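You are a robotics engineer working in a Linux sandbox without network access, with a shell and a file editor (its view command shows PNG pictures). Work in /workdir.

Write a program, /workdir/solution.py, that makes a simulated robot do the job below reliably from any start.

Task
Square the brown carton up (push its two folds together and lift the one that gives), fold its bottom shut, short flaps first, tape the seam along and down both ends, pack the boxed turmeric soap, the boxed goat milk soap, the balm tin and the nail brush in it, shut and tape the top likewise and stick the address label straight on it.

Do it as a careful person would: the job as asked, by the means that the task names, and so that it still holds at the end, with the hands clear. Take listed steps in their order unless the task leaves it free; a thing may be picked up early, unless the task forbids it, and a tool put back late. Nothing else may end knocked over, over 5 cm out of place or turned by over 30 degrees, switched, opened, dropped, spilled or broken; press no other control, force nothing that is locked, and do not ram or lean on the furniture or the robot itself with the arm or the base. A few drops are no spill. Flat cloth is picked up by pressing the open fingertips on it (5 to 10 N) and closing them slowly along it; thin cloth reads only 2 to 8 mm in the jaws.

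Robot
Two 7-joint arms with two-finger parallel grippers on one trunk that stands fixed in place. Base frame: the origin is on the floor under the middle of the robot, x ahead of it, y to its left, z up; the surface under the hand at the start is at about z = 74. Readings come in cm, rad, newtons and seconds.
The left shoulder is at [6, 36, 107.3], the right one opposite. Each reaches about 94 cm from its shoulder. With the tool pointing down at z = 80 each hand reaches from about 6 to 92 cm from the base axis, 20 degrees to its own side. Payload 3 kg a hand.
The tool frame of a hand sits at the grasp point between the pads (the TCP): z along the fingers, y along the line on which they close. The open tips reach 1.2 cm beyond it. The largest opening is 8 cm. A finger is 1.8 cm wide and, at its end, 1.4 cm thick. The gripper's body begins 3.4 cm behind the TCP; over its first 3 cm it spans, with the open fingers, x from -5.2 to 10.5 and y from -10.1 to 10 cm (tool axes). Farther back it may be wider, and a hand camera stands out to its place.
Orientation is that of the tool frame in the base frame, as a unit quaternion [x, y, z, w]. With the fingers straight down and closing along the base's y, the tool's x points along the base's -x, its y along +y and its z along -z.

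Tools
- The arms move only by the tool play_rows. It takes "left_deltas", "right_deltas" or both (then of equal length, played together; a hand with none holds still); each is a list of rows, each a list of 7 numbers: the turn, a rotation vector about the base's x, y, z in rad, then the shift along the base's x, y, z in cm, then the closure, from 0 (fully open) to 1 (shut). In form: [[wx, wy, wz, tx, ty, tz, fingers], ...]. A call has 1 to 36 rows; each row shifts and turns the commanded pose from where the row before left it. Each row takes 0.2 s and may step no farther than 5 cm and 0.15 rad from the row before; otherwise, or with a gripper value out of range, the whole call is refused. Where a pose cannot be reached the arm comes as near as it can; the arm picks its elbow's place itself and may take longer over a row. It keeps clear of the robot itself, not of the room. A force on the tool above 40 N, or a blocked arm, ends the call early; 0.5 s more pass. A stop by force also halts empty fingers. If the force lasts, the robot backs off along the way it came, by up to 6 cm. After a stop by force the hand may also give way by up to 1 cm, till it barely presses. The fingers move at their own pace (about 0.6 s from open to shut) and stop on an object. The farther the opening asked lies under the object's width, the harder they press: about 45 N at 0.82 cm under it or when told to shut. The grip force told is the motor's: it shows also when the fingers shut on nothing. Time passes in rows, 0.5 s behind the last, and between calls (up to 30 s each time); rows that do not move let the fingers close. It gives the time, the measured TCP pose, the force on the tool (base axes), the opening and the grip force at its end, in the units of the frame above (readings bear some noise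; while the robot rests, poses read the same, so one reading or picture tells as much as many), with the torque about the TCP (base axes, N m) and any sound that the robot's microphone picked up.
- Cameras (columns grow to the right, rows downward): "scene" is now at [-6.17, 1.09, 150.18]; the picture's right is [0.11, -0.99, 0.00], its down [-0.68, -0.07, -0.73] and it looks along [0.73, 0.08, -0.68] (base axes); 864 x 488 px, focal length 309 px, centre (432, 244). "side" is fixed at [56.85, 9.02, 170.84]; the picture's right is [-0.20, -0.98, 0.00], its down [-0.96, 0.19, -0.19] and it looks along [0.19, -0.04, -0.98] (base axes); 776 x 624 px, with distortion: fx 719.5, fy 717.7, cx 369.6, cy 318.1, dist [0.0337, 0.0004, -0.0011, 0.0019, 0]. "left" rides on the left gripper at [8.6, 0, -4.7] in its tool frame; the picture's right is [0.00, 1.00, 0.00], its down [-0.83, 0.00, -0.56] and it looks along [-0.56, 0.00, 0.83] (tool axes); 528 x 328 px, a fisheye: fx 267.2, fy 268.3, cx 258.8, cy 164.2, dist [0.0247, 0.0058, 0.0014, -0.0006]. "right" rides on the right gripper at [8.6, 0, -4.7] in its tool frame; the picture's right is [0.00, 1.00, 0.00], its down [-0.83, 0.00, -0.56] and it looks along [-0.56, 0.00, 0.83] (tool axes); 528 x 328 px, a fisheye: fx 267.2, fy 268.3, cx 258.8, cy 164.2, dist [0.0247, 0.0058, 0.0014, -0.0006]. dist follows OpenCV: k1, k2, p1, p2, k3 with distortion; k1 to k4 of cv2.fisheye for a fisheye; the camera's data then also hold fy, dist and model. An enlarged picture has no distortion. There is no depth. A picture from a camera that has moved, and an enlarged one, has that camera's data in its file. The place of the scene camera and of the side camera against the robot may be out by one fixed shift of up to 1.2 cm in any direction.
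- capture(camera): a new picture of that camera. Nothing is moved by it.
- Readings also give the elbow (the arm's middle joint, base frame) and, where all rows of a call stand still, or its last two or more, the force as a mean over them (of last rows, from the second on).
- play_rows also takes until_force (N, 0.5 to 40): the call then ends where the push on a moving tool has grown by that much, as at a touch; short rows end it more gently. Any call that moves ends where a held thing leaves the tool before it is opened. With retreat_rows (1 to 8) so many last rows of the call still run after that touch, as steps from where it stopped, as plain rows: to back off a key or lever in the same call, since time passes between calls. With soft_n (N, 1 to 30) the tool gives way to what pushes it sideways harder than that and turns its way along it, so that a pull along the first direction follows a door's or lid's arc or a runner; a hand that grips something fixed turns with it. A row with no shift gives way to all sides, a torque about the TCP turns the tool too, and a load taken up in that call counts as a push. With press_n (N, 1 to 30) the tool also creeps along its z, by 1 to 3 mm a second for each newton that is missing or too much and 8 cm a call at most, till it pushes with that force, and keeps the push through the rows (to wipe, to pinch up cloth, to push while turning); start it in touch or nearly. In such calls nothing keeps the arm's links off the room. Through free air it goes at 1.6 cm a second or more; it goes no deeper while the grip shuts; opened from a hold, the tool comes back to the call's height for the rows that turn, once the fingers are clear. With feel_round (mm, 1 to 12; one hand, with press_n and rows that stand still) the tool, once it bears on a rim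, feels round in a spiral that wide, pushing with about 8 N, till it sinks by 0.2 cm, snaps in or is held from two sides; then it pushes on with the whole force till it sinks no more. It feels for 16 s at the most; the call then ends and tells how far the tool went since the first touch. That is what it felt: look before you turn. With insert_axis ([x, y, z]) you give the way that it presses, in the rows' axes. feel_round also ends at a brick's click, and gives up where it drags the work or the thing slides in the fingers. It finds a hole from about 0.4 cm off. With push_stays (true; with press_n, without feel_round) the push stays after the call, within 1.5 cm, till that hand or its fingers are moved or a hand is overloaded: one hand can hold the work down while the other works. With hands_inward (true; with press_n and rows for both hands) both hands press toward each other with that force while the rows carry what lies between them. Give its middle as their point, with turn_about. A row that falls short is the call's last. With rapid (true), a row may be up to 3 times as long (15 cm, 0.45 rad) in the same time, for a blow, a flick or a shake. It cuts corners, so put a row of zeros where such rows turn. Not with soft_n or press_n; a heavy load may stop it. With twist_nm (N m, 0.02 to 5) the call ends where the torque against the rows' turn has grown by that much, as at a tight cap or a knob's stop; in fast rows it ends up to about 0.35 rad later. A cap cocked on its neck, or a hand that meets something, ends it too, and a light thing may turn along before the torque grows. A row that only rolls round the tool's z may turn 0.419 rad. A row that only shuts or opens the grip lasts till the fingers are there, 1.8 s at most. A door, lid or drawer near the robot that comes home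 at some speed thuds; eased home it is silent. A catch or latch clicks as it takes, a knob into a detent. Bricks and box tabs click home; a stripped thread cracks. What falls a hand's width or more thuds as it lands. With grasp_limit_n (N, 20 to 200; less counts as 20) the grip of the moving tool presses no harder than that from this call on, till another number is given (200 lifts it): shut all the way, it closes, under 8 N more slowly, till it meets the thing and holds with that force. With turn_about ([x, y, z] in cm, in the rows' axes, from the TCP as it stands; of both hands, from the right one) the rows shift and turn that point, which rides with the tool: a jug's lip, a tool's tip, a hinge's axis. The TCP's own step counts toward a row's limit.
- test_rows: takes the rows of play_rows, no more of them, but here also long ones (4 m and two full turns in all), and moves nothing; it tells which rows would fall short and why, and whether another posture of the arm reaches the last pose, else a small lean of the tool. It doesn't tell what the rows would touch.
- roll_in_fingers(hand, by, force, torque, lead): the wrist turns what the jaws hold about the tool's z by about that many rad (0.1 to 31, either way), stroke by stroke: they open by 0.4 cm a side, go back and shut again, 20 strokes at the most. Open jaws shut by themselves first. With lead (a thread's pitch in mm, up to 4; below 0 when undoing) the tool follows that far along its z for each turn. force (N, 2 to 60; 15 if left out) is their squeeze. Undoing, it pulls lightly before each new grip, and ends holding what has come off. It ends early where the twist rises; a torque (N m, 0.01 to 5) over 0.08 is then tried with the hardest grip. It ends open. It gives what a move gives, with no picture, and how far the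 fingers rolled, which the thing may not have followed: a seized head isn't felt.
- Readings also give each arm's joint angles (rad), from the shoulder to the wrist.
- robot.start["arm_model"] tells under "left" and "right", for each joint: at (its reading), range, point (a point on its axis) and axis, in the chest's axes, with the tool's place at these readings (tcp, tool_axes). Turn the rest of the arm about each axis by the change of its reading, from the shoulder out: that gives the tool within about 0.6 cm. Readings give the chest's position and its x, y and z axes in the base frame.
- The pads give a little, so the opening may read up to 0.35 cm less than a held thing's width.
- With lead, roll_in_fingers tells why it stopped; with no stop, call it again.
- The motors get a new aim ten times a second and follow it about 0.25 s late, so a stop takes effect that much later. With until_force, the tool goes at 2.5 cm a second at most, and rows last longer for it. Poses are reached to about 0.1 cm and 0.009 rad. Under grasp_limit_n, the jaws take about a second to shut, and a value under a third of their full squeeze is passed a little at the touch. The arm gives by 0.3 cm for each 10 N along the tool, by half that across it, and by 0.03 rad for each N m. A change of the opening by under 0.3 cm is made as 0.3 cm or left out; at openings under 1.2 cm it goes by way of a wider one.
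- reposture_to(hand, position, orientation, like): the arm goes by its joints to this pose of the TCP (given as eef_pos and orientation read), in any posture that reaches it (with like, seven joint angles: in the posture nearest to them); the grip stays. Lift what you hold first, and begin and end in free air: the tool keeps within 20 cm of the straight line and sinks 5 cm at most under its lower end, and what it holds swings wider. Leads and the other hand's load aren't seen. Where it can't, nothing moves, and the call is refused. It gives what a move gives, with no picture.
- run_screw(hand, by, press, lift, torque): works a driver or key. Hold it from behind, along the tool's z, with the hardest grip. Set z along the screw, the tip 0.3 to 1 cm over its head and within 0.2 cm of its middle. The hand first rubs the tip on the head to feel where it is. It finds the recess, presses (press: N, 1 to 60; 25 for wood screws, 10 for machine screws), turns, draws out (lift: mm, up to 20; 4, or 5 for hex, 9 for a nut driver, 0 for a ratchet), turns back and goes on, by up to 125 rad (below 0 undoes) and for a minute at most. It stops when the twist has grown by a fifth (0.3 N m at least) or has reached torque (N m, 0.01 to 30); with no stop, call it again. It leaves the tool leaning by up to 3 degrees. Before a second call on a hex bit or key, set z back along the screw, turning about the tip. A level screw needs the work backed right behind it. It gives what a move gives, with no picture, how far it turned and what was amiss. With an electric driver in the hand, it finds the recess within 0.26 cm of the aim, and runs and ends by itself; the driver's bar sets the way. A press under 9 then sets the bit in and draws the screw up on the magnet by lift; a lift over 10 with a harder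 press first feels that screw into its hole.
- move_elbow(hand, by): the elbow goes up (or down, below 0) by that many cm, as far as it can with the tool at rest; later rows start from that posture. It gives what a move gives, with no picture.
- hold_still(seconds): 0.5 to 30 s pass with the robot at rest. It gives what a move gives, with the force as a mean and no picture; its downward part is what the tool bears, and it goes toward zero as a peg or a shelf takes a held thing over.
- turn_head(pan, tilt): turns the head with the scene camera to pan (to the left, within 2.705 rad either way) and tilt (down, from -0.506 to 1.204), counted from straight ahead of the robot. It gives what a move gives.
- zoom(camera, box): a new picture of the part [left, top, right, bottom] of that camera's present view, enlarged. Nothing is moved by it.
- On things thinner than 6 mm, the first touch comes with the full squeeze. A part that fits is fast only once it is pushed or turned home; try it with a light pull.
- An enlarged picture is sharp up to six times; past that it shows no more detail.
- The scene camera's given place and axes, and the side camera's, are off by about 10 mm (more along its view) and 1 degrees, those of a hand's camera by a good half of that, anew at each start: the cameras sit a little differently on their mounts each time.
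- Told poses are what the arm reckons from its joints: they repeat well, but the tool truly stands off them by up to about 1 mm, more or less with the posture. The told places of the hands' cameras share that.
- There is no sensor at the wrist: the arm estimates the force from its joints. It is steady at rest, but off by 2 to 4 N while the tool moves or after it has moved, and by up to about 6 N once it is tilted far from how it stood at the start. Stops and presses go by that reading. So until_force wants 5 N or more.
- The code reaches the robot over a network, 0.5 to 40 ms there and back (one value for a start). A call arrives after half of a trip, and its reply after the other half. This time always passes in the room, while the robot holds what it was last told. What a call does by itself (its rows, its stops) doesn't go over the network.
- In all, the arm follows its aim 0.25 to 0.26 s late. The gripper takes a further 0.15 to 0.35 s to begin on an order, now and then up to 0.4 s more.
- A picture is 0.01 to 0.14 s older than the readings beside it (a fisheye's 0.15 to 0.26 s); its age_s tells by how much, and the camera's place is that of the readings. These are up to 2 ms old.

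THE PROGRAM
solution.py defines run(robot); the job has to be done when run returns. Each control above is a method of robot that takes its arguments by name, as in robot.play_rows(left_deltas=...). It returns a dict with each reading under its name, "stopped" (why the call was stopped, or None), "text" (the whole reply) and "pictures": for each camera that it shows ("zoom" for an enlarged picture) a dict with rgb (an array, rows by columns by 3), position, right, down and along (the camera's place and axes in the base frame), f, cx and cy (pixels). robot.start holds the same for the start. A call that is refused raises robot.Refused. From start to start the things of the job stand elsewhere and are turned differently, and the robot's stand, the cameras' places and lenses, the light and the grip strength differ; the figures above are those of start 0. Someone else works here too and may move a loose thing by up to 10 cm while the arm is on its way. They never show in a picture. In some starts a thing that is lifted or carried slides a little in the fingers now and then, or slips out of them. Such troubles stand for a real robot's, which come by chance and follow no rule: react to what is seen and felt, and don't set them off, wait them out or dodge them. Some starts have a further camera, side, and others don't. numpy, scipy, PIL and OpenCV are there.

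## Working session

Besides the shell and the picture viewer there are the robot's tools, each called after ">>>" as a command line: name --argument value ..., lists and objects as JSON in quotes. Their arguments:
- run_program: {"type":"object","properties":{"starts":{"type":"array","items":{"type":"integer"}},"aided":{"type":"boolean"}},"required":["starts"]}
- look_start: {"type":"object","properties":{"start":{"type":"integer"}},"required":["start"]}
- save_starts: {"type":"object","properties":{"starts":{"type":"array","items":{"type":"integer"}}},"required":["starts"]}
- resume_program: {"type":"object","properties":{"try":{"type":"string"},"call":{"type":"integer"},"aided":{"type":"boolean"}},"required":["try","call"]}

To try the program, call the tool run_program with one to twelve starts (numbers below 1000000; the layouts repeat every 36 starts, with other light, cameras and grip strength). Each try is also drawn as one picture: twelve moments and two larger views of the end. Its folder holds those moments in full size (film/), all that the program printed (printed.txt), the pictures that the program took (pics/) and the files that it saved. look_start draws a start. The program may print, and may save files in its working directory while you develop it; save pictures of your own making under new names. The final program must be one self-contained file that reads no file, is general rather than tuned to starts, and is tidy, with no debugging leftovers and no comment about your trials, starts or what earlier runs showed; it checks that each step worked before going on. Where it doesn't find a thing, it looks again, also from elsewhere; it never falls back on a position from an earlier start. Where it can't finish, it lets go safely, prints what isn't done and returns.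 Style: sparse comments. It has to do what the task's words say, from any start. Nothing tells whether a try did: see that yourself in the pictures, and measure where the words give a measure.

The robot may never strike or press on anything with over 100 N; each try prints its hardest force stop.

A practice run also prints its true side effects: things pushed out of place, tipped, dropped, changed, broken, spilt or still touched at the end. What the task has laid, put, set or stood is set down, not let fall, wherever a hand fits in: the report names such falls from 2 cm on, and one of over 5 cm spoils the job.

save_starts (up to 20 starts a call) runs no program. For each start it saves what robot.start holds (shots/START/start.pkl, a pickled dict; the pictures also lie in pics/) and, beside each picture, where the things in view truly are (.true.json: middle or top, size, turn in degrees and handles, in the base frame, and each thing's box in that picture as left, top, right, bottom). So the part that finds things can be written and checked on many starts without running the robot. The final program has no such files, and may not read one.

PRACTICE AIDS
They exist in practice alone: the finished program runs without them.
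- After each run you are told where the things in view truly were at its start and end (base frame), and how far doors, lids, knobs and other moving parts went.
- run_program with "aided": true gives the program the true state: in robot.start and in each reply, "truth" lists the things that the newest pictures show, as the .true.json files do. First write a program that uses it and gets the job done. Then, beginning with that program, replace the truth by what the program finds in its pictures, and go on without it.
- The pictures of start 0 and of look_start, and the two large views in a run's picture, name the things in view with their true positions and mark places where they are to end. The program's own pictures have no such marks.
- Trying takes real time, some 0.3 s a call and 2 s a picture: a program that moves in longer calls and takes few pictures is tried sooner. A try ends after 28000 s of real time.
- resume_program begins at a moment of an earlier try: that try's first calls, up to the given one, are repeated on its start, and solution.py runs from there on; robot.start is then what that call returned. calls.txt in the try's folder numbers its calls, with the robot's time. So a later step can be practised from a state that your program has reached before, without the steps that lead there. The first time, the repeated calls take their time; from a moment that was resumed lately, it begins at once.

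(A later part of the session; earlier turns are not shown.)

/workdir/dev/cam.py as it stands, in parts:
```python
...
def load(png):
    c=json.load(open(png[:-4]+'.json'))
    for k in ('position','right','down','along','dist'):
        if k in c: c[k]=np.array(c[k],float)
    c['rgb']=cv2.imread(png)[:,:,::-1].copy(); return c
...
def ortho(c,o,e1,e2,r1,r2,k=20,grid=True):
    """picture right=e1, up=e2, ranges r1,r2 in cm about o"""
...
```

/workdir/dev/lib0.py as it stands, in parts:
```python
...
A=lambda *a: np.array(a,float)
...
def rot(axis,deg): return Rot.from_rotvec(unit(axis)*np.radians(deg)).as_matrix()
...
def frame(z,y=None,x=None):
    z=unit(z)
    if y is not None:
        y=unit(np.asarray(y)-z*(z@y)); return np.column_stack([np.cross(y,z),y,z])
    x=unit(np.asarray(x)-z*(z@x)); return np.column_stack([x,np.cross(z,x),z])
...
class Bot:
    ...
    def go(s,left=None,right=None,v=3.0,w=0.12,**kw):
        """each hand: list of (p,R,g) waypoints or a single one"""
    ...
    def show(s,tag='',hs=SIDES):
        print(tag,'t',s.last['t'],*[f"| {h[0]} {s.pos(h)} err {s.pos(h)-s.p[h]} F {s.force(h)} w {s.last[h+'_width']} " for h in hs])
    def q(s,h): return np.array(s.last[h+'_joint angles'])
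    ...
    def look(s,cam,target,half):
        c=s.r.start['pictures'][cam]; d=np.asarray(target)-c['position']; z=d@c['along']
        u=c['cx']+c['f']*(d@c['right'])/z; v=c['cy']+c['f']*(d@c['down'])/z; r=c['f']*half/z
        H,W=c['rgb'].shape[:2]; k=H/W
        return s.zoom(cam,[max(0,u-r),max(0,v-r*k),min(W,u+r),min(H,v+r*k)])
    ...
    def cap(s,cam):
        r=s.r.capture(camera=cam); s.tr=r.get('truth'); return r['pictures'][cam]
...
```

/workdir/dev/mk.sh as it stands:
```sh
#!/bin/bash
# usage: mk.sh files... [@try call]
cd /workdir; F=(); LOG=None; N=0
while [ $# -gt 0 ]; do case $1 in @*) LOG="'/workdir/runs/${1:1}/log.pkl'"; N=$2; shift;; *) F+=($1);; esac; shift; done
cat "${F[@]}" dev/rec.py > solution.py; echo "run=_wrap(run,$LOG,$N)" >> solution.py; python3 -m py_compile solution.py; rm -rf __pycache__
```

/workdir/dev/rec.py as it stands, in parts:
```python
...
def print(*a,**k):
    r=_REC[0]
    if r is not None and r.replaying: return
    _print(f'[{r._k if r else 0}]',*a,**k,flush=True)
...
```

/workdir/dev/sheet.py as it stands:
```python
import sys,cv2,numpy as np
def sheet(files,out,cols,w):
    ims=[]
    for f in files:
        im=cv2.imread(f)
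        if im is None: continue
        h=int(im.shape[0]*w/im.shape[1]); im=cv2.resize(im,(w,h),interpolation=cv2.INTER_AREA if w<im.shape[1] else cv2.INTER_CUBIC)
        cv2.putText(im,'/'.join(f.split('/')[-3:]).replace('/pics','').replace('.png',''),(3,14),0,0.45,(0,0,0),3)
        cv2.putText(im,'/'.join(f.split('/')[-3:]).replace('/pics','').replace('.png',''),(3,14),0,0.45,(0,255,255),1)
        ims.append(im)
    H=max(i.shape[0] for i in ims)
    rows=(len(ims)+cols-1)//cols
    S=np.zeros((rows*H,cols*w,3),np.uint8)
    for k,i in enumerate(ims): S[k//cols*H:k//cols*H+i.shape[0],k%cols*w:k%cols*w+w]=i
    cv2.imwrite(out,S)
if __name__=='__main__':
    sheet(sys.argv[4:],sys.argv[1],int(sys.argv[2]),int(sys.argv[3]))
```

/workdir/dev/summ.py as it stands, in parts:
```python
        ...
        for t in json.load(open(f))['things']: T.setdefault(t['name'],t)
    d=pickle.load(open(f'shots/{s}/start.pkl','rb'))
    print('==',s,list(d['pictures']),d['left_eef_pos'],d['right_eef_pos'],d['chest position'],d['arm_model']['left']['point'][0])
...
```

>>> run_program --starts '[0]' --aided true

```text
start 0: the program ran to its end; ended at 24 s after 25 calls; force stops 1, the hardest at 54 N; side effects: order label is still touched; picture: runs/007_start0/film.png
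truly, at the start (base frame, cm): boxed turmeric soap middle [63.1, 23.0, 75.8], turned -92.0 degrees; brown carton inside top [70.5, 0.4, 81.8], turned -102.0 degrees; boxed goat milk soap middle [64.0, 35.0, 75.8], turned -87.0 degrees; balm tin middle [73.1, 21.8, 75.8], turned -94.0 degrees; nail brush middle [74.4, 33.7, 75.9], turned -100.0 degrees; address label middle [84.7, 22.2, 81.5], turned -94.0 degrees; brown carton back bottom flap middle [63.0, -13.3, 75.1], turned to 0.0 degrees (shut 90.0, open 0.0); brown carton right bottom flap middle [62.7, -16.8, 74.4], turned to -0.0 degrees (shut 90.0, open 0.0); brown carton back wall middle [71.5, -15.1, 75.1], turned to 178.0 degrees (shut 90.0, open 0.0); brown carton front bottom flap middle [66.2, 1.3, 74.2], turned to 0.0 degrees (shut 90.0, open 0.0); brown carton left bottom flap middle [67.3, 4.7, 74.8], turned to 0.0 degrees (shut 90.0, open 0.0); goods mat middle [68.8, 28.6, 74.2], turned -94.0 degrees; brown carton back top flap middle [79.9, -16.9, 75.1], turned to 0.0 degrees (shut 90.0, open 0.0); brown carton left wall middle [75.3, 3.0, 74.8], turned to 2.0 degrees (shut 90.0, open 0.0); brown carton front top flap middle [83.0, -2.2, 74.2], turned to 0.0 degrees (shut 90.0, open 0.0); red tape gun middle [73.5, -39.4, 77.4], turned 19.0 degrees
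truly, at the end (base frame, cm): brown carton middle [74.7, 0.3, 74.2], turned -102.0 degrees; boxed turmeric soap middle [63.1, 23.0, 75.8], turned -92.0 degrees; brown carton inside top [70.6, 1.1, 81.8], turned -102.0 degrees; boxed goat milk soap middle [64.0, 35.0, 75.8], turned -87.0 degrees; balm tin middle [73.1, 21.8, 75.8], turned -94.0 degrees; nail brush middle [74.4, 33.7, 75.9], turned -100.0 degrees; address label middle [84.7, 22.2, 81.5], turned -94.0 degrees; brown carton left wall middle [75.4, 3.7, 74.8], turned to 2.0 degrees (shut 90.0, open 0.0); red tape gun middle [73.5, -39.4, 77.4], turned 19.0 degrees; tape mat middle [74.0, -38.7, 74.2], turned -81.0 degrees; brown carton left top flap middle [83.5, 2.0, 74.8], turned to 0.0 degrees (shut 90.0, open 0.0); label feeder middle [87.3, 22.0, 77.7], turned -94.0 degrees; brown carton left bottom flap middle [67.4, 5.4, 74.8], turned to 0.0 degrees (shut 90.0, open 0.0); brown carton right bottom flap middle [62.8, -16.2, 74.4], turned to -0.0 degrees (shut 90.0, open 0.0); brown carton back wall middle [71.6, -14.4, 75.1], turned to 178.0 degrees (shut 90.0, open 0.0); brown carton front top flap middle [83.2, -1.5, 74.2], turned to 0.0 degrees (shut 90.0, open 0.0)
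truly, parts that move: brown carton back bottom flap turns from 90 (shut) to 0 (open) degrees: 0 at the start, 0 to 0 on the way, 0 at the end; brown carton right bottom flap turns from 90 (shut) to 0 (open) degrees: -0 at the start, -0 to -0 on the way, -0 at the end; brown carton back wall turns from 90 (shut) to 0 (open) degrees: 178 at the start, 178 to 178 on the way, 178 at the end; brown carton front bottom flap turns from 90 (shut) to 0 (open) degrees: 0 at the start, 0 to 0 on the way, 0 at the end; brown carton left bottom flap turns from 90 (shut) to 0 (open) degrees: 0 at the start, 0 to 0 on the way, 0 at the end; brown carton back top flap turns from 90 (shut) to 0 (open) degrees: 0 at the start, 0 to 0 on the way, 0 at the end; brown carton left wall turns from 90 (shut) to 0 (open) degrees: 2 at the start, 2 to 2 on the way, 2 at the end; brown carton front top flap turns from 90 (shut) to 0 (open) degrees: 0 at the start, 0 to 0 on the way, 0 at the end
0.02 -0.14 -0.02] F [-2.7 -2.2 -0.1] w 4.8 
[10]     inside: [70.6, 1.1, 81.8] -102.0 ; left wall: [75.4, 3.7, 74.8] 2.0 ; back wall: [71.6, -14.4, 75.1] 178.0 ; flaps [0.0, 0.0, 0.0, 0.0, -0.0]
[11] 10 t 12.5 | l [78.03 12.9  79.2 ] err [-0.01  0.03  0.02] F [-3.5 -1.6  7.8] w 4.8  | r [ 69.26 -25.81  78.31] err [ 0.02 -0.15 -0.04] F [-2.8 -0.2 -2.1] w 4.8 
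[12]     inside: [70.6, 1.1, 81.8] -102.0 ; left wall: [75.4, 3.7, 74.8] 2.0 ; back wall: [71.6, -14.4, 75.1] 178.0 ; flaps [0.0, 0.0, 0.0, 0.0, -0.0]
[13] 20 t 14.2 | l [78.03 12.9  79.21] err [-0.01  0.03  0.03] F [-3.5 -1.7  7.6] w 4.8  | r [ 69.32 -25.2   80.83] err [-0.06 -0.2  -0.05] F [-1.8  1.  -1.1] w 4.8 
[14]     inside: [70.6, 1.1, 81.8] -102.0 ; left wall: [75.4, 3.7, 74.8] 2.0 ; back wall: [71.6, -14.4, 75.1] 178.0 ; flaps [0.0, 0.0, 0.0, 0.0, -0.0]
[15] 30 t 15.9 | l [78.03 12.91 79.21] err [-0.01  0.04  0.03] F [-3.4 -1.5  7.5] w 4.8  | r [ 69.64 -24.11  83.17] err [ 0.03 -0.19 -0.08] F [-1.3 -1.3 -1.2] w 4.8 
[16]     inside: [70.6, 1.1, 81.8] -102.0 ; left wall: [75.4, 3.7, 74.8] 2.0 ; back wall: [71.6, -14.4, 75.1] 178.0 ; flaps [0.0, 0.0, 0.0, 0.0, 0.0, -0.0]
[17] 45 t 18.0 | l [78.04 12.91 79.21] err [0.   0.04 0.03] F [-3.4 -1.5  7.5] w 4.8  | r [ 70.1  -21.75  86.32] err [-0.01 -0.17 -0.04] F [-1.8 -1.  -2.3] w 4.8 
[18]     inside: [70.6, 1.1, 81.8] -102.0 ; left wall: [75.4, 3.7, 74.8] 2.0 ; back wall: [71.6, -14.4, 75.1] 178.0 ; flaps [0.0, 0.0, 0.0, 0.0, 0.0, 0.0, -0.0]
[20] 30 t 20.2 | l [78.04 12.91 79.21] err [0.   0.04 0.03] F [-3.2 -1.4  7.1] w 4.8  | r [ 69.62 -24.06  83.14] err [ 0.01 -0.14 -0.11] F [-1.2  0.   1.1] w 4.8 
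[21]     : [74.7, 0.3, 74.2] -102.0 0; inside: [70.6, 1.1, 81.8] -102.0 ; left wall: [75.4, 3.7, 74.8] 2.0 ; back wall: [71.6, -14.4, 75.1] 178.0 ; flaps [0.0, 0.0, 0.0, 0.0, 0.0, -0.0]
[22] 15 t 22.3 | l [78.04 12.91 79.21] err [0.   0.04 0.03] F [-3.3 -1.5  7.3] w 4.8  | r [ 69.27 -25.53  79.54] err [-0.03 -0.15 -0.09] F [-0.7  0.2  1. ] w 4.8 
[23]     : [74.7, 0.3, 74.2] -102.0 0; inside: [70.6, 1.1, 81.8] -102.0 ; left wall: [75.4, 3.7, 74.8] 2.0 ; back wall: [71.6, -14.4, 75.1] 178.0 ; flaps [0.0, 0.0, 0.0, -0.0]
[24]  t 24.0 | l [78.05 12.92 79.21] err [0.01 0.05 0.03] F [-3.3 -1.   7.2] w 4.8  | r [ 68.68 -28.46  79.59] err [ 0.   -0.14 -0.04] F [-0.2  1.2  0.6] w 4.8 
[25]     : [74.7, 0.3, 74.2] -102.0 0; inside: [70.6, 1.1, 81.8] -102.0 ; left wall: [75.4, 3.7, 74.8] 2.0 ; back wall: [71.6, -14.4, 75.1] 178.0 ; flaps [0.0, 0.0, 0.0, -0.0]
```

```bash
cd /workdir; cat > dev/t.py <<'E'
import sys; sys.path.insert(0,'/workdir/dev')
from cam import *
ims=[]
for s in (0,2,8,11,13,14,17,18,26,29,31,32):
    d=pickle.load(open(f'shots/{s}/start.pkl','rb'))
    im=ortho(d['pictures']['side'],[0,0,74.3],[0,-1,0],[1,0,0],(-55,60),(42,108),k=5.4)
    cv2.putText(im,str(s),(30,40),0,.8,(0,0,255),2); ims.append(im)
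cv2.imwrite('dev/s.png',np.vstack([np.hstack(ims[i:i+3]) for i in range(0,12,3)]))
E
python3 dev/t.py
```

```text
(no output)
```

View /workdir/dev/s.png

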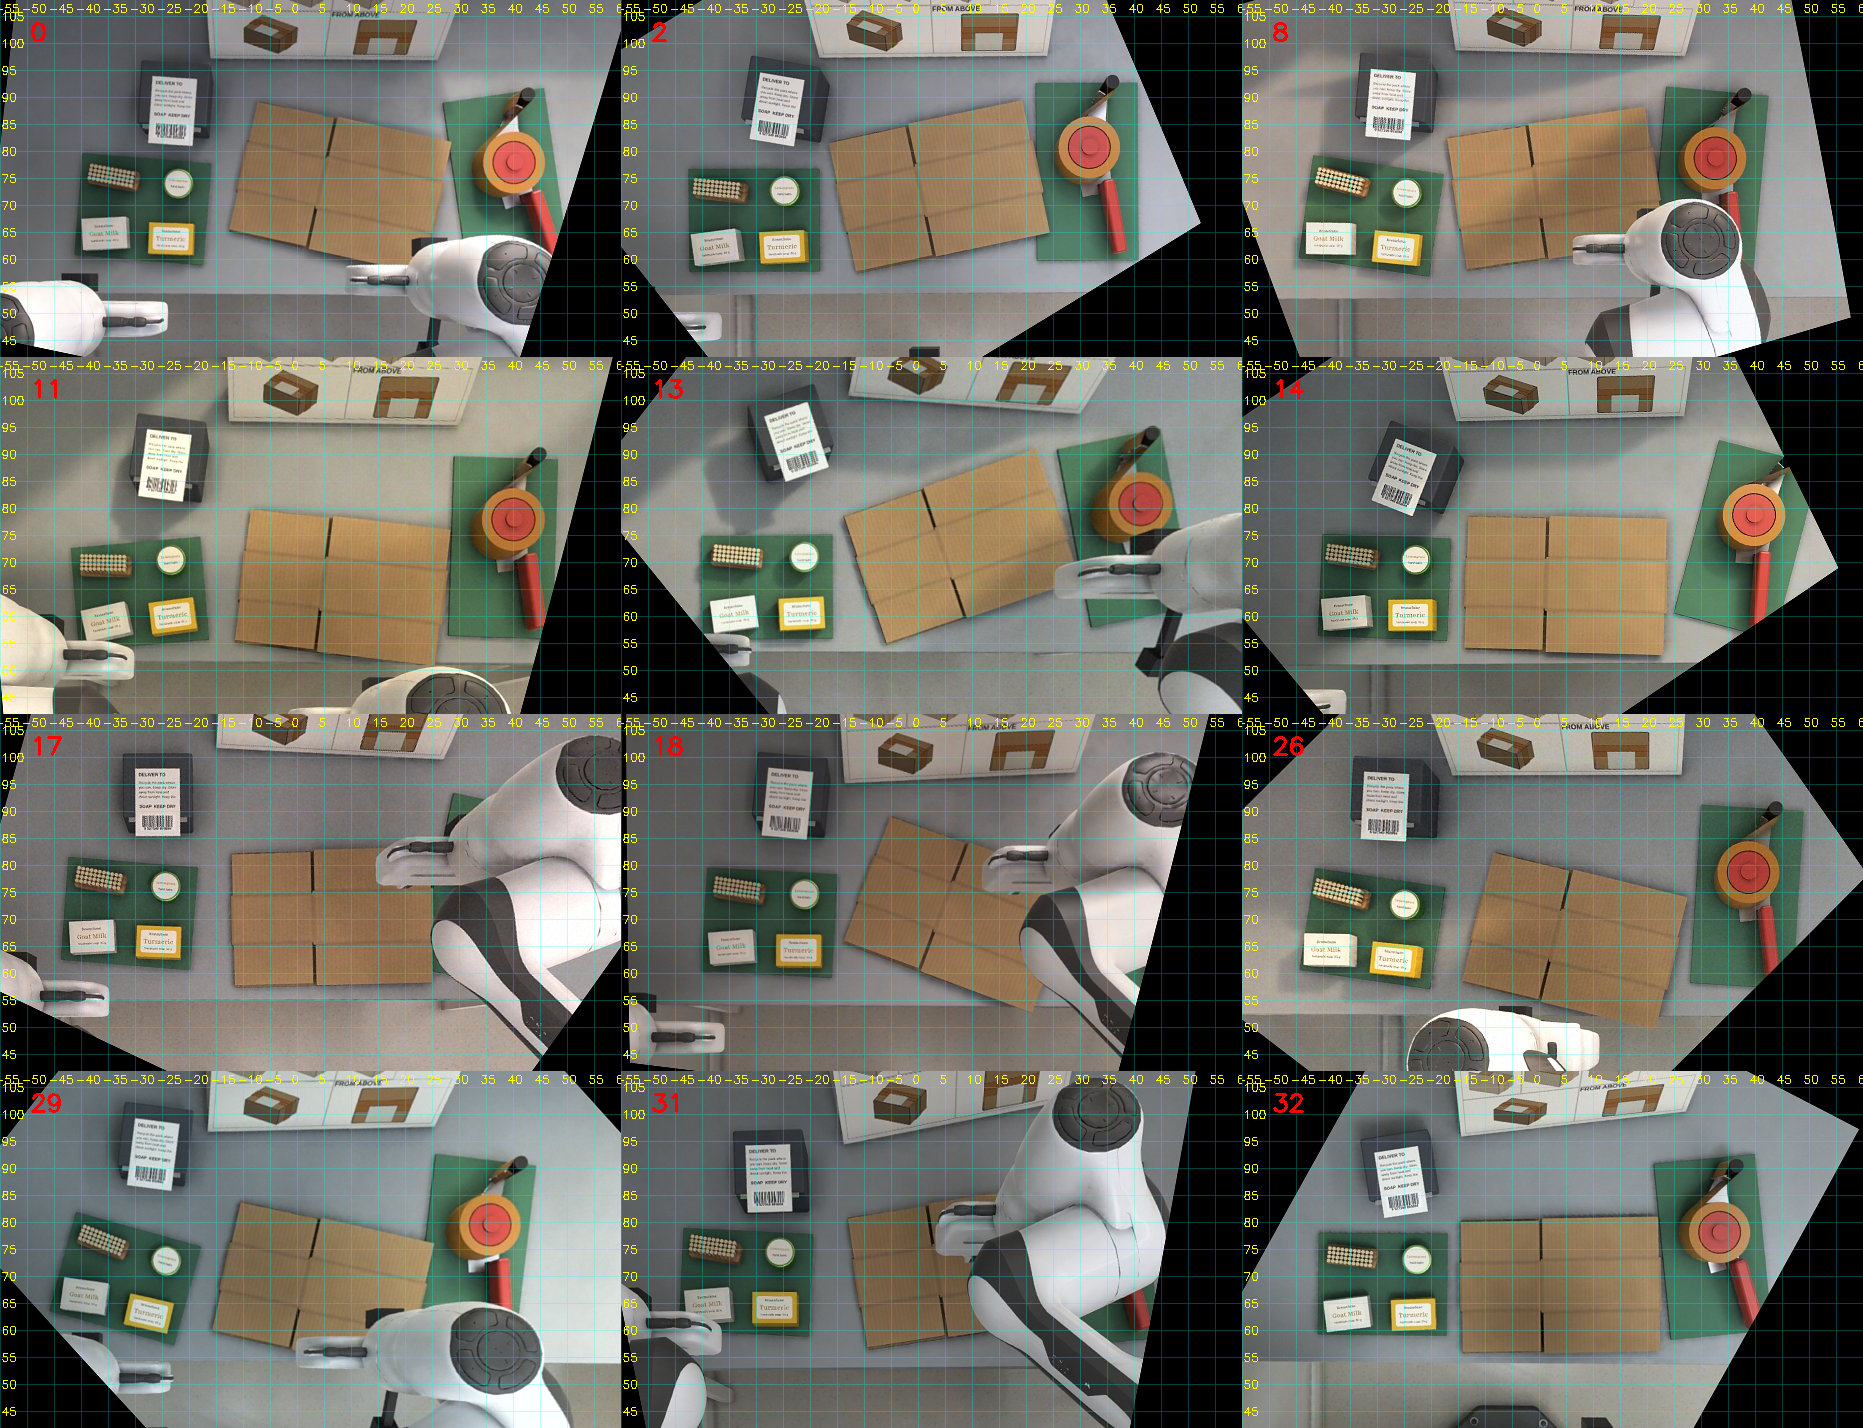

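```bash
cd /workdir; cat >> dev/lib0.py <<'E'
def wall(b,cams=('side',)):
    T={}
    for c in cams:
        b.cap(c); T.update({t['name'][13:]:t for t in b.tr if 'carton' in t['name']})
    ab=lambda k:''.join(w[0] if w not in('back','bottom') else w[:2] for w in k.split()[:2])
    print('   ',*[f"{k}:{t.get('centre',t.get('top'))} {t.get('now',t.get('yaw'))} {t.get('tilt','')};" for k,t in T.items() if k in('','inside')],*[f"{ab(k)} {t['now']:.0f}" for k,t in sorted(T.items()) if 'now' in t])
    return T
def start_carton(robot):
    t=[t for t in robot.start['truth'] if t['name']=='brown carton inside'][0]
    Rc=rot(Z,t['yaw']+90); return A(*t['top'][:2],74)+Rc@A(4.15,0,0),Rc@X,Rc@Y
E
sed -i 's/err {s.pos(h)-s.p\[h\]} //' dev/lib0.py
cat > dev/e.py <<'E'
def run(robot):
    b=Bot(robot)
    C,ex,ey=start_carton(robot)
    L0=C+11*ey; Pv=C-11*ey
    RL=rot(ex,-25)@frame(-Z,x=-ey); RR=frame(-Z,x=ey)
    g=0.4
    pl=L0+ey*2.9+Z*1.7; pr=Pv-ey*(15+2.0)+Z*1.5
    b.go(left=(pl+15*Z,RL,g),right=(pr+15*Z,RR,g)); b.show(); print(b.q('left'),b.q('right'))
    b.go(left=(pl,),right=(pr,),v=1.5); b.show()
    b.go(left=(pl-1.4*ey,),v=.3,until_force=5); b.show(); wall(b)
    b.go(right=(pr+2*ey,),v=.2,until_force=6); b.show(); wall(b)
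    p0=b.p['right'].copy()
    for th in (5,10,20,30,45):
        t=np.radians(th)
        b.go(right=(p0+ey*15*(1-np.cos(t))+Z*15*np.sin(t),),v=.5); b.show(th); wall(b)
    b.look('scene',C+5*Z-8*ey,30)
    b.go(right=(b.p['right']-3*ey,),v=.5); b.show(); wall(b)
    b.go(right=(b.p['right']-6*ey,),v=.5); b.show(); wall(b)
E
dev/mk.sh dev/lib0.py dev/e.py
```

```text
(no output)
```

>>> run_program --starts '[14]' --aided true

```text
start 14: the program ran to its end; ended at 22 s after 21 calls; force stops 1, the hardest at 40 N; side effects: none; picture: runs/008_start14/film.png
truly, at the start (base frame, cm): brown carton middle [67.8, 3.6, 74.2], turned -92.0 degrees; boxed turmeric soap middle [62.0, 23.9, 75.8], turned -90.0 degrees; brown carton inside top [63.6, 3.8, 81.8], turned -92.0 degrees; boxed goat milk soap middle [62.5, 35.9, 75.8], turned -85.0 degrees; balm tin middle [71.9, 22.9, 75.8], turned -93.0 degrees; nail brush middle [72.9, 34.9, 75.9], turned -99.0 degrees; address label middle [85.3, 23.3, 81.5], turned -112.0 degrees; goods mat middle [67.4, 29.6, 74.2], turned -93.0 degrees; brown carton left bottom flap middle [59.7, 7.4, 74.8], turned to 0.0 degrees (shut 90.0, open 0.0); brown carton back bottom flap middle [58.7, -11.1, 75.1], turned to 0.0 degrees (shut 90.0, open 0.0); brown carton front bottom flap middle [59.2, 3.9, 74.2], turned to 0.0 degrees (shut 90.0, open 0.0); brown carton left wall middle [67.9, 7.1, 74.8], turned to 2.0 degrees (shut 90.0, open 0.0); brown carton back wall middle [67.3, -11.4, 75.1], turned to 178.0 degrees (shut 90.0, open 0.0)
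truly, at the end (base frame, cm): brown carton middle [67.8, 3.6, 74.2], turned -92.0 degrees; boxed turmeric soap middle [62.0, 23.9, 75.8], turned -90.0 degrees; brown carton inside top [63.6, 3.8, 81.8], turned -92.0 degrees; boxed goat milk soap middle [62.5, 35.9, 75.8], turned -85.0 degrees; balm tin middle [71.9, 22.9, 75.8], turned -93.0 degrees; nail brush middle [72.9, 34.9, 75.9], turned -99.0 degrees; address label middle [85.3, 23.3, 81.5], turned -112.0 degrees; brown carton left wall middle [67.9, 7.1, 74.8], turned to 2.0 degrees (shut 90.0, open 0.0); brown carton left bottom flap middle [59.7, 7.4, 74.8], turned to 0.0 degrees (shut 90.0, open 0.0); brown carton left top flap middle [76.2, 6.9, 74.8], turned to 0.0 degrees (shut 90.0, open 0.0); goods mat middle [67.4, 29.6, 74.2], turned -93.0 degrees; brown carton front bottom flap middle [59.2, 3.9, 74.2], turned to 0.0 degrees (shut 90.0, open 0.0); brown carton front top flap middle [76.4, 3.3, 74.2], turned to 0.0 degrees (shut 90.0, open 0.0); red tape gun middle [74.9, -37.6, 77.4], turned -5.0 degrees; tape mat middle [75.7, -37.1, 74.2], turned -105.0 degrees; brown carton right bottom flap middle [59.0, -14.6, 74.4], turned to -0.0 degrees (shut 90.0, open 0.0)
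truly, parts that move: brown carton left bottom flap turns from 90 (shut) to 0 (open) degrees: 0 at the start, 0 to 0 on the way, 0 at the end; brown carton back bottom flap turns from 90 (shut) to 0 (open) degrees: 0 at the start, 0 to 0 on the way, 0 at the end; brown carton front bottom flap turns from 90 (shut) to 0 (open) degrees: 0 at the start, 0 to 0 on the way, 0 at the end; brown carton left wall turns from 90 (shut) to 0 (open) degrees: 2 at the start, 2 to 2 on the way, 2 at the end; brown carton back wall turns from 90 (shut) to 0 (open) degrees: 178 at the start, 178 to 178 on the way, 178 at the end; brown carton left top flap turns from 90 (shut) to 0 (open) degrees: 0 at the start, 0 to 0 on the way, 0 at the end; brown carton back top flap turns from 90 (shut) to 0 (open) degrees: 0 at the start, 0 to 0 on the way, 0 at the end; brown carton front top flap turns from 90 (shut) to 0 (open) degrees: 0 at the start, 0 to 0 on the way, 0 at the end
 on the tool passed its limit at 40 N (the readings are from after the stop); the commanded pose is now the measured one
[2]  t 6.1 | l [68.33 17.48 76.03] F [0.  0.1 3. ] w 4.8  | r [ 66.73 -24.3   75.76] F [-1.6  1.1  2.8] w 4.82 
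[3]  t 7.6 | l [68.16 16.07 75.65] F [-1.1  1.  -0.4] w 4.8  | r [ 66.73 -24.3   75.77] F [-1.7  1.1  1.8] w 4.82 
[4]     :[67.8, 3.6, 74.2] -92.0 0; inside:[63.6, 3.8, 81.8] -92.0 ; babo 0 bat 0 baw 178 fbo 0 ft 0 lbo 0 lt 0 lw 2
[5]    >> stopped in row 6 (right hand): the force on the tool changed by as much as was asked; the commanded pose now lies on the row's line, as far along as the tool got
[5]  t 9.3 | l [68.18 16.12 75.68] F [-0.9  0.4  0.4] w 4.8  | r [ 66.78 -23.52  75.76] F [-2.   0.3  1.9] w 4.82 
[6]     :[67.8, 3.6, 74.2] -92.0 0; inside:[63.6, 3.8, 81.8] -92.0 ; babo 0 bat 0 baw 178 fbo 0 ft 0 lbo 0 lt 0 lw 2
[7] 5 t 10.4 | l [68.19 16.12 75.67] F [-0.6  0.   0.2] w 4.8  | r [ 66.7  -23.56  76.92] F [-1.6  0.6 -1.1] w 4.8 
[8]     :[67.8, 3.6, 74.2] -92.0 0; inside:[63.6, 3.8, 81.8] -92.0 ; babo 0 bat 0 baw 178 fbo 0 ft 0 lbo 0 lt 0 lw 2
[9] 10 t 11.6 | l [68.21 16.09 75.67] F [-0.6  0.2  0.2] w 4.8  | r [ 66.76 -23.41  78.22] F [-1.3  0.9 -1.6] w 4.8 
[10]     :[67.8, 3.6, 74.2] -92.0 0; inside:[63.6, 3.8, 81.8] -92.0 ; babo 0 bat 0 baw 178 fbo 0 ft 0 lbo 0 lt 0 lw 2
[11] 20 t 13.3 | l [68.21 16.08 75.68] F [-0.6  0.3  0. ] w 4.8  | r [ 66.75 -22.74  80.75] F [-0.6  0.8 -1.4] w 4.8 
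[12]     :[67.8, 3.6, 74.2] -92.0 0; inside:[63.6, 3.8, 81.8] -92.0 ; babo 0 bat 0 baw 178 fbo 0 ft 0 lbo 0 lt 0 lw 2
[13] 30 t 15.0 | l [68.21 16.09 75.68] F [-0.9 -0.1  0.3] w 4.8  | r [ 66.79 -21.6   83.11] F [-1.6 -0.6 -1.3] w 4.8 
[14]     :[67.8, 3.6, 74.2] -92.0 0; inside:[63.6, 3.8, 81.8] -92.0 ; babo 0 bat 0 baw 178 fbo 0 ft 0 lbo 0 lt 0 lw 2
[15] 45 t 17.1 | l [68.21 16.08 75.68] F [-0.6 -0.1  0.3] w 4.8  | r [ 66.91 -19.3   86.26] F [-0.4  0.2 -1.6] w 4.8 
[16]     :[67.8, 3.6, 74.2] -92.0 0; inside:[63.6, 3.8, 81.8] -92.0 ; babo 0 bat 0 baw 178 fbo 0 ft 0 lbo 0 lt 0 lw 2
[18]  t 19.1 | l [68.21 16.08 75.68] F [-0.2  0.1  0.4] w 4.8  | r [ 66.81 -22.25  86.27] F [-0.2  1.6  0. ] w 4.8 
[19]     :[67.8, 3.6, 74.2] -92.0 0; inside:[63.6, 3.8, 81.8] -92.0 ; babo 0 baw 178 fbo 0 ft 0 lbo 0 lt 0 lw 2 rbo -0
[20]  t 22.0 | l [68.21 16.08 75.68] F [-0.1  0.1  0.2] w 4.8  | r [ 66.58 -28.25  86.25] F [-1.1  0.6 -0.8] w 4.8 
[21]     :[67.8, 3.6, 74.2] -92.0 0; inside:[63.6, 3.8, 81.8] -92.0 ; fbo 0 ft 0 lbo 0 lt 0 lw 2 rbo -0
```

```bash
cd /workdir; sed -i 's/pr=Pv-ey\*(15+2.0)+Z\*1.5/pr=Pv-ey*(15+2.0)+Z*1.9/; s/pl-1.4\*ey/pl-1.9*ey/' dev/e.py; dev/mk.sh dev/lib0.py dev/e.py
```

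```text
(no output)
```

>>> run_program --starts '[14]' --aided true

```text
start 14: the program ran to its end; ended at 23 s after 21 calls; force stops 1, the hardest at 54 N; side effects: order carton left is still touched; picture: runs/009_start14/film.png
truly, at the start (base frame, cm): brown carton middle [67.8, 3.6, 74.2], turned -92.0 degrees; boxed turmeric soap middle [62.0, 23.9, 75.8], turned -90.0 degrees; brown carton inside top [63.6, 3.8, 81.8], turned -92.0 degrees; boxed goat milk soap middle [62.5, 35.9, 75.8], turned -85.0 degrees; balm tin middle [71.9, 22.9, 75.8], turned -93.0 degrees; nail brush middle [72.9, 34.9, 75.9], turned -99.0 degrees; address label middle [85.3, 23.3, 81.5], turned -112.0 degrees; goods mat middle [67.4, 29.6, 74.2], turned -93.0 degrees; brown carton left bottom flap middle [59.7, 7.4, 74.8], turned to 0.0 degrees (shut 90.0, open 0.0); brown carton back bottom flap middle [58.7, -11.1, 75.1], turned to 0.0 degrees (shut 90.0, open 0.0); brown carton front bottom flap middle [59.2, 3.9, 74.2], turned to 0.0 degrees (shut 90.0, open 0.0); brown carton left wall middle [67.9, 7.1, 74.8], turned to 2.0 degrees (shut 90.0, open 0.0); brown carton back wall middle [67.3, -11.4, 75.1], turned to 178.0 degrees (shut 90.0, open 0.0)
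truly, at the end (base frame, cm): brown carton middle [68.0, 4.1, 74.2], turned -92.0 degrees; boxed turmeric soap middle [62.0, 23.9, 75.8], turned -90.0 degrees; brown carton inside top [63.8, 4.3, 81.8], turned -92.0 degrees; boxed goat milk soap middle [62.5, 35.9, 75.8], turned -85.0 degrees; balm tin middle [71.9, 22.9, 75.8], turned -93.0 degrees; nail brush middle [72.9, 34.9, 75.9], turned -99.0 degrees; address label middle [85.3, 23.3, 81.5], turned -112.0 degrees; brown carton left wall middle [68.1, 7.6, 74.8], turned to 2.0 degrees (shut 90.0, open 0.0); brown carton left bottom flap middle [59.9, 8.0, 74.8], turned to 0.0 degrees (shut 90.0, open 0.0); brown carton left top flap middle [76.3, 7.3, 74.8], turned to 0.0 degrees (shut 90.0, open 0.0); goods mat middle [67.4, 29.6, 74.2], turned -93.0 degrees; brown carton front bottom flap middle [59.3, 4.5, 74.2], turned to 0.0 degrees (shut 90.0, open 0.0); brown carton front top flap middle [76.6, 3.8, 74.2], turned to 0.0 degrees (shut 90.0, open 0.0); red tape gun middle [75.0, -37.6, 77.4], turned -5.0 degrees; tape mat middle [75.7, -37.2, 74.2], turned -105.0 degrees; brown carton right bottom flap middle [59.0, -14.0, 74.4], turned to -0.0 degrees (shut 90.0, open 0.0)
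truly, parts that move: brown carton left bottom flap turns from 90 (shut) to 0 (open) degrees: 0 at the start, 0 to 0 on the way, 0 at the end; brown carton back bottom flap turns from 90 (shut) to 0 (open) degrees: 0 at the start, 0 to 0 on the way, 0 at the end; brown carton front bottom flap turns from 90 (shut) to 0 (open) degrees: 0 at the start, 0 to 0 on the way, 0 at the end; brown carton left wall turns from 90 (shut) to 0 (open) degrees: 2 at the start, 2 to 2 on the way, 2 at the end; brown carton back wall turns from 90 (shut) to 0 (open) degrees: 178 at the start, 178 to 178 on the way, 178 at the end; brown carton left top flap turns from 90 (shut) to 0 (open) degrees: 0 at the start, 0 to 0 on the way, 0 at the end; brown carton back top flap turns from 90 (shut) to 0 (open) degrees: 0 at the start, 0 to 0 on the way, 0 at the end; brown carton front top flap turns from 90 (shut) to 0 (open) degrees: 0 at the start, 0 to 0 on the way, 0 at the end
 on the tool passed its limit at 54 N (the readings are from after the stop); the commanded pose is now the measured one
[2]  t 6.1 | l [68.27 17.46 76.03] F [0.4 0.2 1.9] w 4.8  | r [ 66.73 -24.28  76.1 ] F [-0.7  0.7  0.4] w 4.8 
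[3]  t 8.0 | l [68.2  15.66 75.7 ] F [0.3 0.6 0.2] w 4.8  | r [ 66.72 -24.32  76.06] F [-0.6  0.5  0.4] w 4.8 
[4]     :[67.8, 3.6, 74.2] -92.0 0; inside:[63.6, 3.8, 81.8] -92.0 ; babo 0 bat 0 baw 178 fbo 0 ft 0 lbo 0 lt 0 lw 2
[5]    >> stopped in row 10 (right hand): the force on the tool changed by as much as was asked; the commanded pose now lies on the row's line, as far along as the tool got
[5]  t 10.7 | l [68.23 15.84 75.79] F [-0.3  0.8  1.3] w 4.8  | r [ 66.84 -22.72  75.87] F [-1.8 -0.8  0.2] w 4.8 
[6]     :[67.9, 4.2, 74.2] -92.0 0; inside:[63.7, 4.3, 81.8] -92.0 ; babo 0 bat 0 baw 178 fbo 0 ft 0 lbo 0 lt 0 lw 2
[7] 5 t 11.8 | l [68.23 15.84 75.79] F [-0.3 -0.1  0.8] w 4.82  | r [ 66.74 -22.7   77.19] F [-0.2  0.3 -2.2] w 4.8 
[8]     :[67.9, 4.2, 74.2] -92.0 0; inside:[63.7, 4.3, 81.8] -92.0 ; babo 0 bat 0 baw 178 fbo 0 ft 0 lbo 0 lt 0 lw 2
[9] 10 t 12.9 | l [68.23 15.84 75.79] F [-0.2  0.3  1.1] w 4.82  | r [ 66.75 -22.47  78.53] F [-0.3  0.6 -1.9] w 4.8 
[10]     :[67.9, 4.2, 74.2] -92.0 0; inside:[63.7, 4.3, 81.8] -92.0 ; babo 0 bat 0 baw 178 fbo 0 ft 0 lbo 0 lt 0 lw 2
[11] 20 t 14.7 | l [68.23 15.84 75.79] F [-0.3  0.1  0.7] w 4.8  | r [ 66.78 -21.87  81.06] F [-0.8  0.5 -1.5] w 4.8 
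[12]     :[68.0, 4.2, 74.2] -92.0 0; inside:[63.7, 4.3, 81.8] -92.0 ; babo 0 bat 0 baw 178 fbo 0 ft 0 lbo 0 lt 0 lw 2
[13] 30 t 16.4 | l [68.23 15.84 75.79] F [-0.3  0.1  0.6] w 4.8  | r [ 66.8  -20.74  83.38] F [ 0.   0.  -1.7] w 4.8 
[14]     :[68.0, 4.2, 74.2] -92.0 0; inside:[63.7, 4.3, 81.8] -92.0 ; babo 0 bat 0 baw 178 fbo 0 ft 0 lbo 0 lt 0 lw 2
[15] 45 t 18.5 | l [68.23 15.84 75.79] F [-0.2 -0.1  0.8] w 4.8  | r [ 66.93 -18.36  86.49] F [-0.9 -0.1 -0.5] w 4.8 
[16]     :[68.0, 4.1, 74.2] -92.0 0; inside:[63.8, 4.3, 81.8] -92.0 ; babo 0 bat 0 baw 178 fbo 0 ft 0 lbo 0 lt 0 lw 2
[18]  t 20.5 | l [68.23 15.84 75.78] F [-0.8  0.5  1.4] w 4.82  | r [ 66.81 -21.43  86.44] F [-0.8  2.  -0.5] w 4.8 
[19]     :[68.0, 4.1, 74.2] -92.0 0; inside:[63.8, 4.3, 81.8] -92.0 ; babo 0 baw 178 fbo 0 ft 0 lbo 0 lt 0 lw 2 rbo -0
[20]  t 23.4 | l [68.23 15.84 75.78] F [-0.8  0.5  1.3] w 4.82  | r [ 66.61 -27.36  86.48] F [-0.7  2.7 -1.5] w 4.8 
[21]     :[68.0, 4.1, 74.2] -92.0 0; inside:[63.8, 4.3, 81.8] -92.0 ; fbo 0 ft 0 lbo 0 lt 0 lw 2 rbo -0
```

```bash
cd /workdir; head -5 runs/008_start14/printed.txt | cut -c1-250;  head -5 runs/009_start14/printed.txt| cut -c1-250; python3 dev/sheet.py dev/s.png 2 700 runs/009_start14/pics/*zoom.png runs/009_start14/pics/00[5-9]_side.png | head
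```

```text
[1]  t 3.4 | l [68.28 17.5  90.76] F [0.  1.  2.2] w 4.8  | r [ 66.74 -24.35  90.49] F [-1.1  1.3 -0.5] w 4.8 
[1] [0.12 0.49 0.09 1.86 0.55 0.8  1.35] [ 0.33  0.42 -0.14  1.95  0.09  0.78  1.74]
[2]    >> stopped in row 10 (left hand): the force on the tool passed its limit at 40 N (the readings are from after the stop); the commanded pose is now the measured one
[2]  t 6.1 | l [68.33 17.48 76.03] F [0.  0.1 3. ] w 4.8  | r [ 66.73 -24.3   75.76] F [-1.6  1.1  2.8] w 4.82 
[3]  t 7.6 | l [68.16 16.07 75.65] F [-1.1  1.  -0.4] w 4.8  | r [ 66.73 -24.3   75.77] F [-1.7  1.1  1.8] w 4.82 
[1]  t 3.4 | l [68.3  17.44 90.81] F [0.1 0.9 2.3] w 4.8  | r [ 66.73 -24.34  90.95] F [-1.   0.9  0. ] w 4.8 
[1] [0.12 0.48 0.1  1.87 0.56 0.79 1.35] [ 0.33  0.41 -0.14  1.95  0.09  0.79  1.74]
[2]    >> stopped in row 10 (left hand): the force on the tool passed its limit at 54 N (the readings are from after the stop); the commanded pose is now the measured one
[2]  t 6.1 | l [68.27 17.46 76.03] F [0.4 0.2 1.9] w 4.8  | r [ 66.73 -24.28  76.1 ] F [-0.7  0.7  0.4] w 4.8 
[3]  t 8.0 | l [68.2  15.66 75.7 ] F [0.3 0.6 0.2] w 4.8  | r [ 66.72 -24.32  76.06] F [-0.6  0.5  0.4] w 4.8 
```

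View /workdir/dev/s.png

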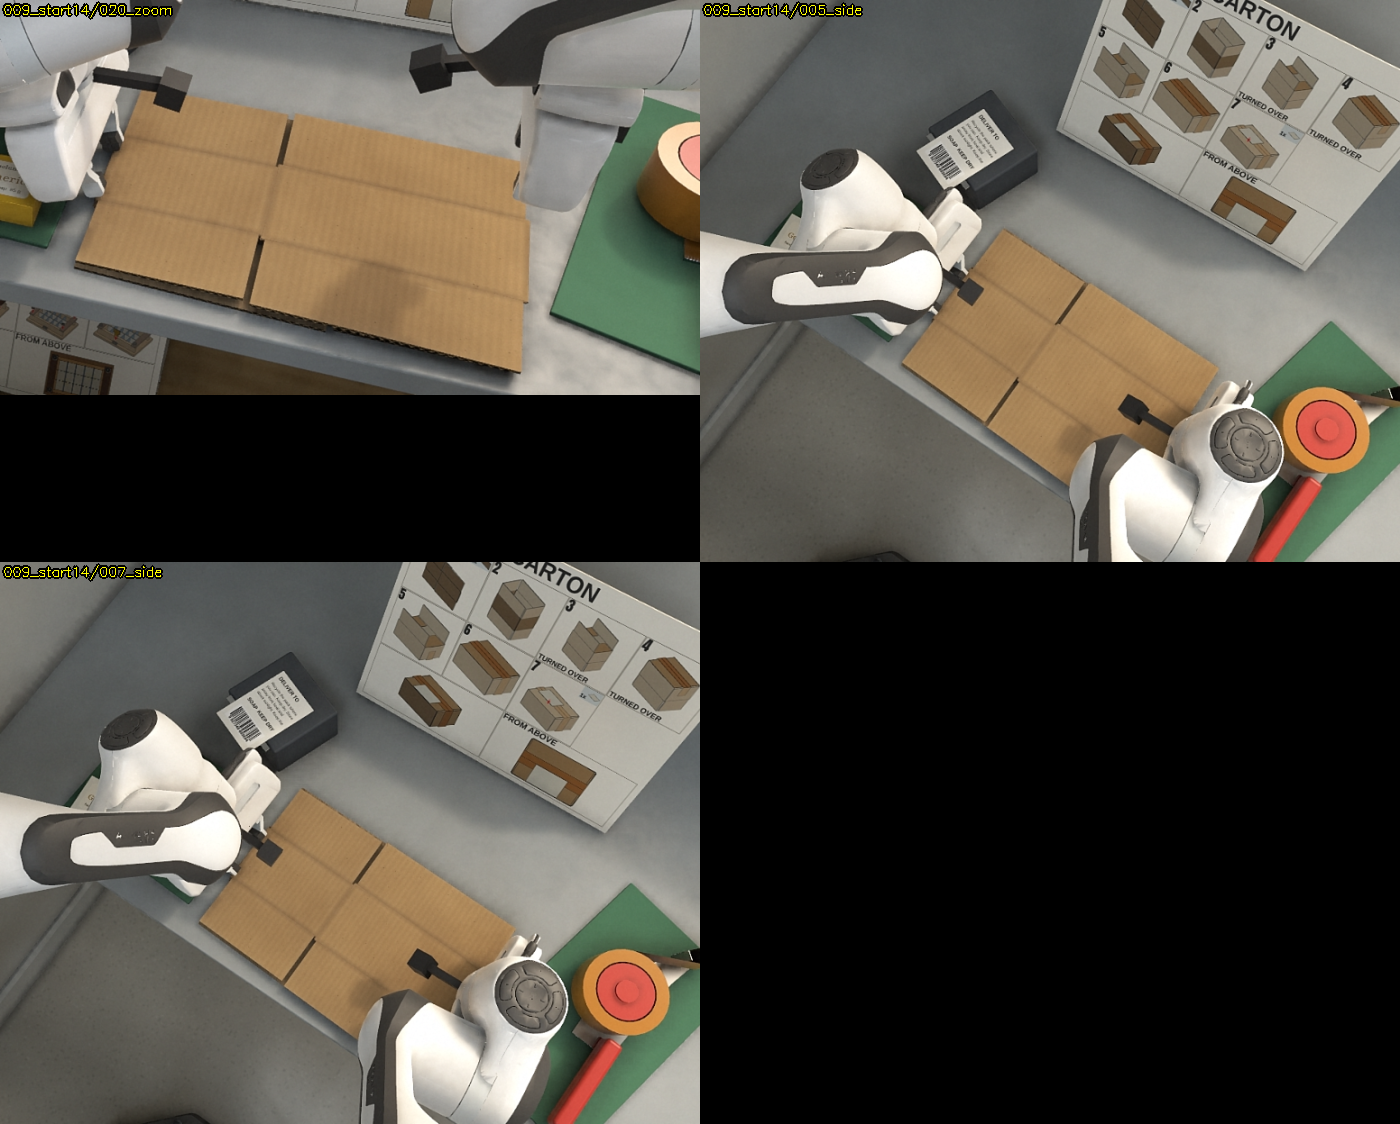

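```bash
cd /workdir; python3 - <<'E'
s=open('dev/e.py').read()
i=s.index("    b.go(right=(pr+2*ey,)")
s=s[:i]+'''    pr[2]=75.45
    b.go(right=(pr,),v=.3); b.show()
    b.go(right=(pr+2*ey,),v=.2,until_force=7); b.show()
    b.go(right=(b.p['right']+.1*ey,),v=.2); b.show(); wall(b)
    b.go(right=(b.p['right']+.1*ey,),v=.2); b.show(); wall(b)
    p0=b.p['right'].copy()
    for th in (2,5,10,20,30,45):
        t=np.radians(th)
        b.go(right=(p0+ey*15*(np.cos(.035)-np.cos(t+.035))+Z*15*np.sin(t),),v=.3); b.show(th); wall(b)
    b.look('scene',C+5*Z-8*ey,30)
'''
open('dev/e.py','w').write(s)
E
dev/mk.sh dev/lib0.py dev/e.py @009_start14 4
```

```text
(no output)
```

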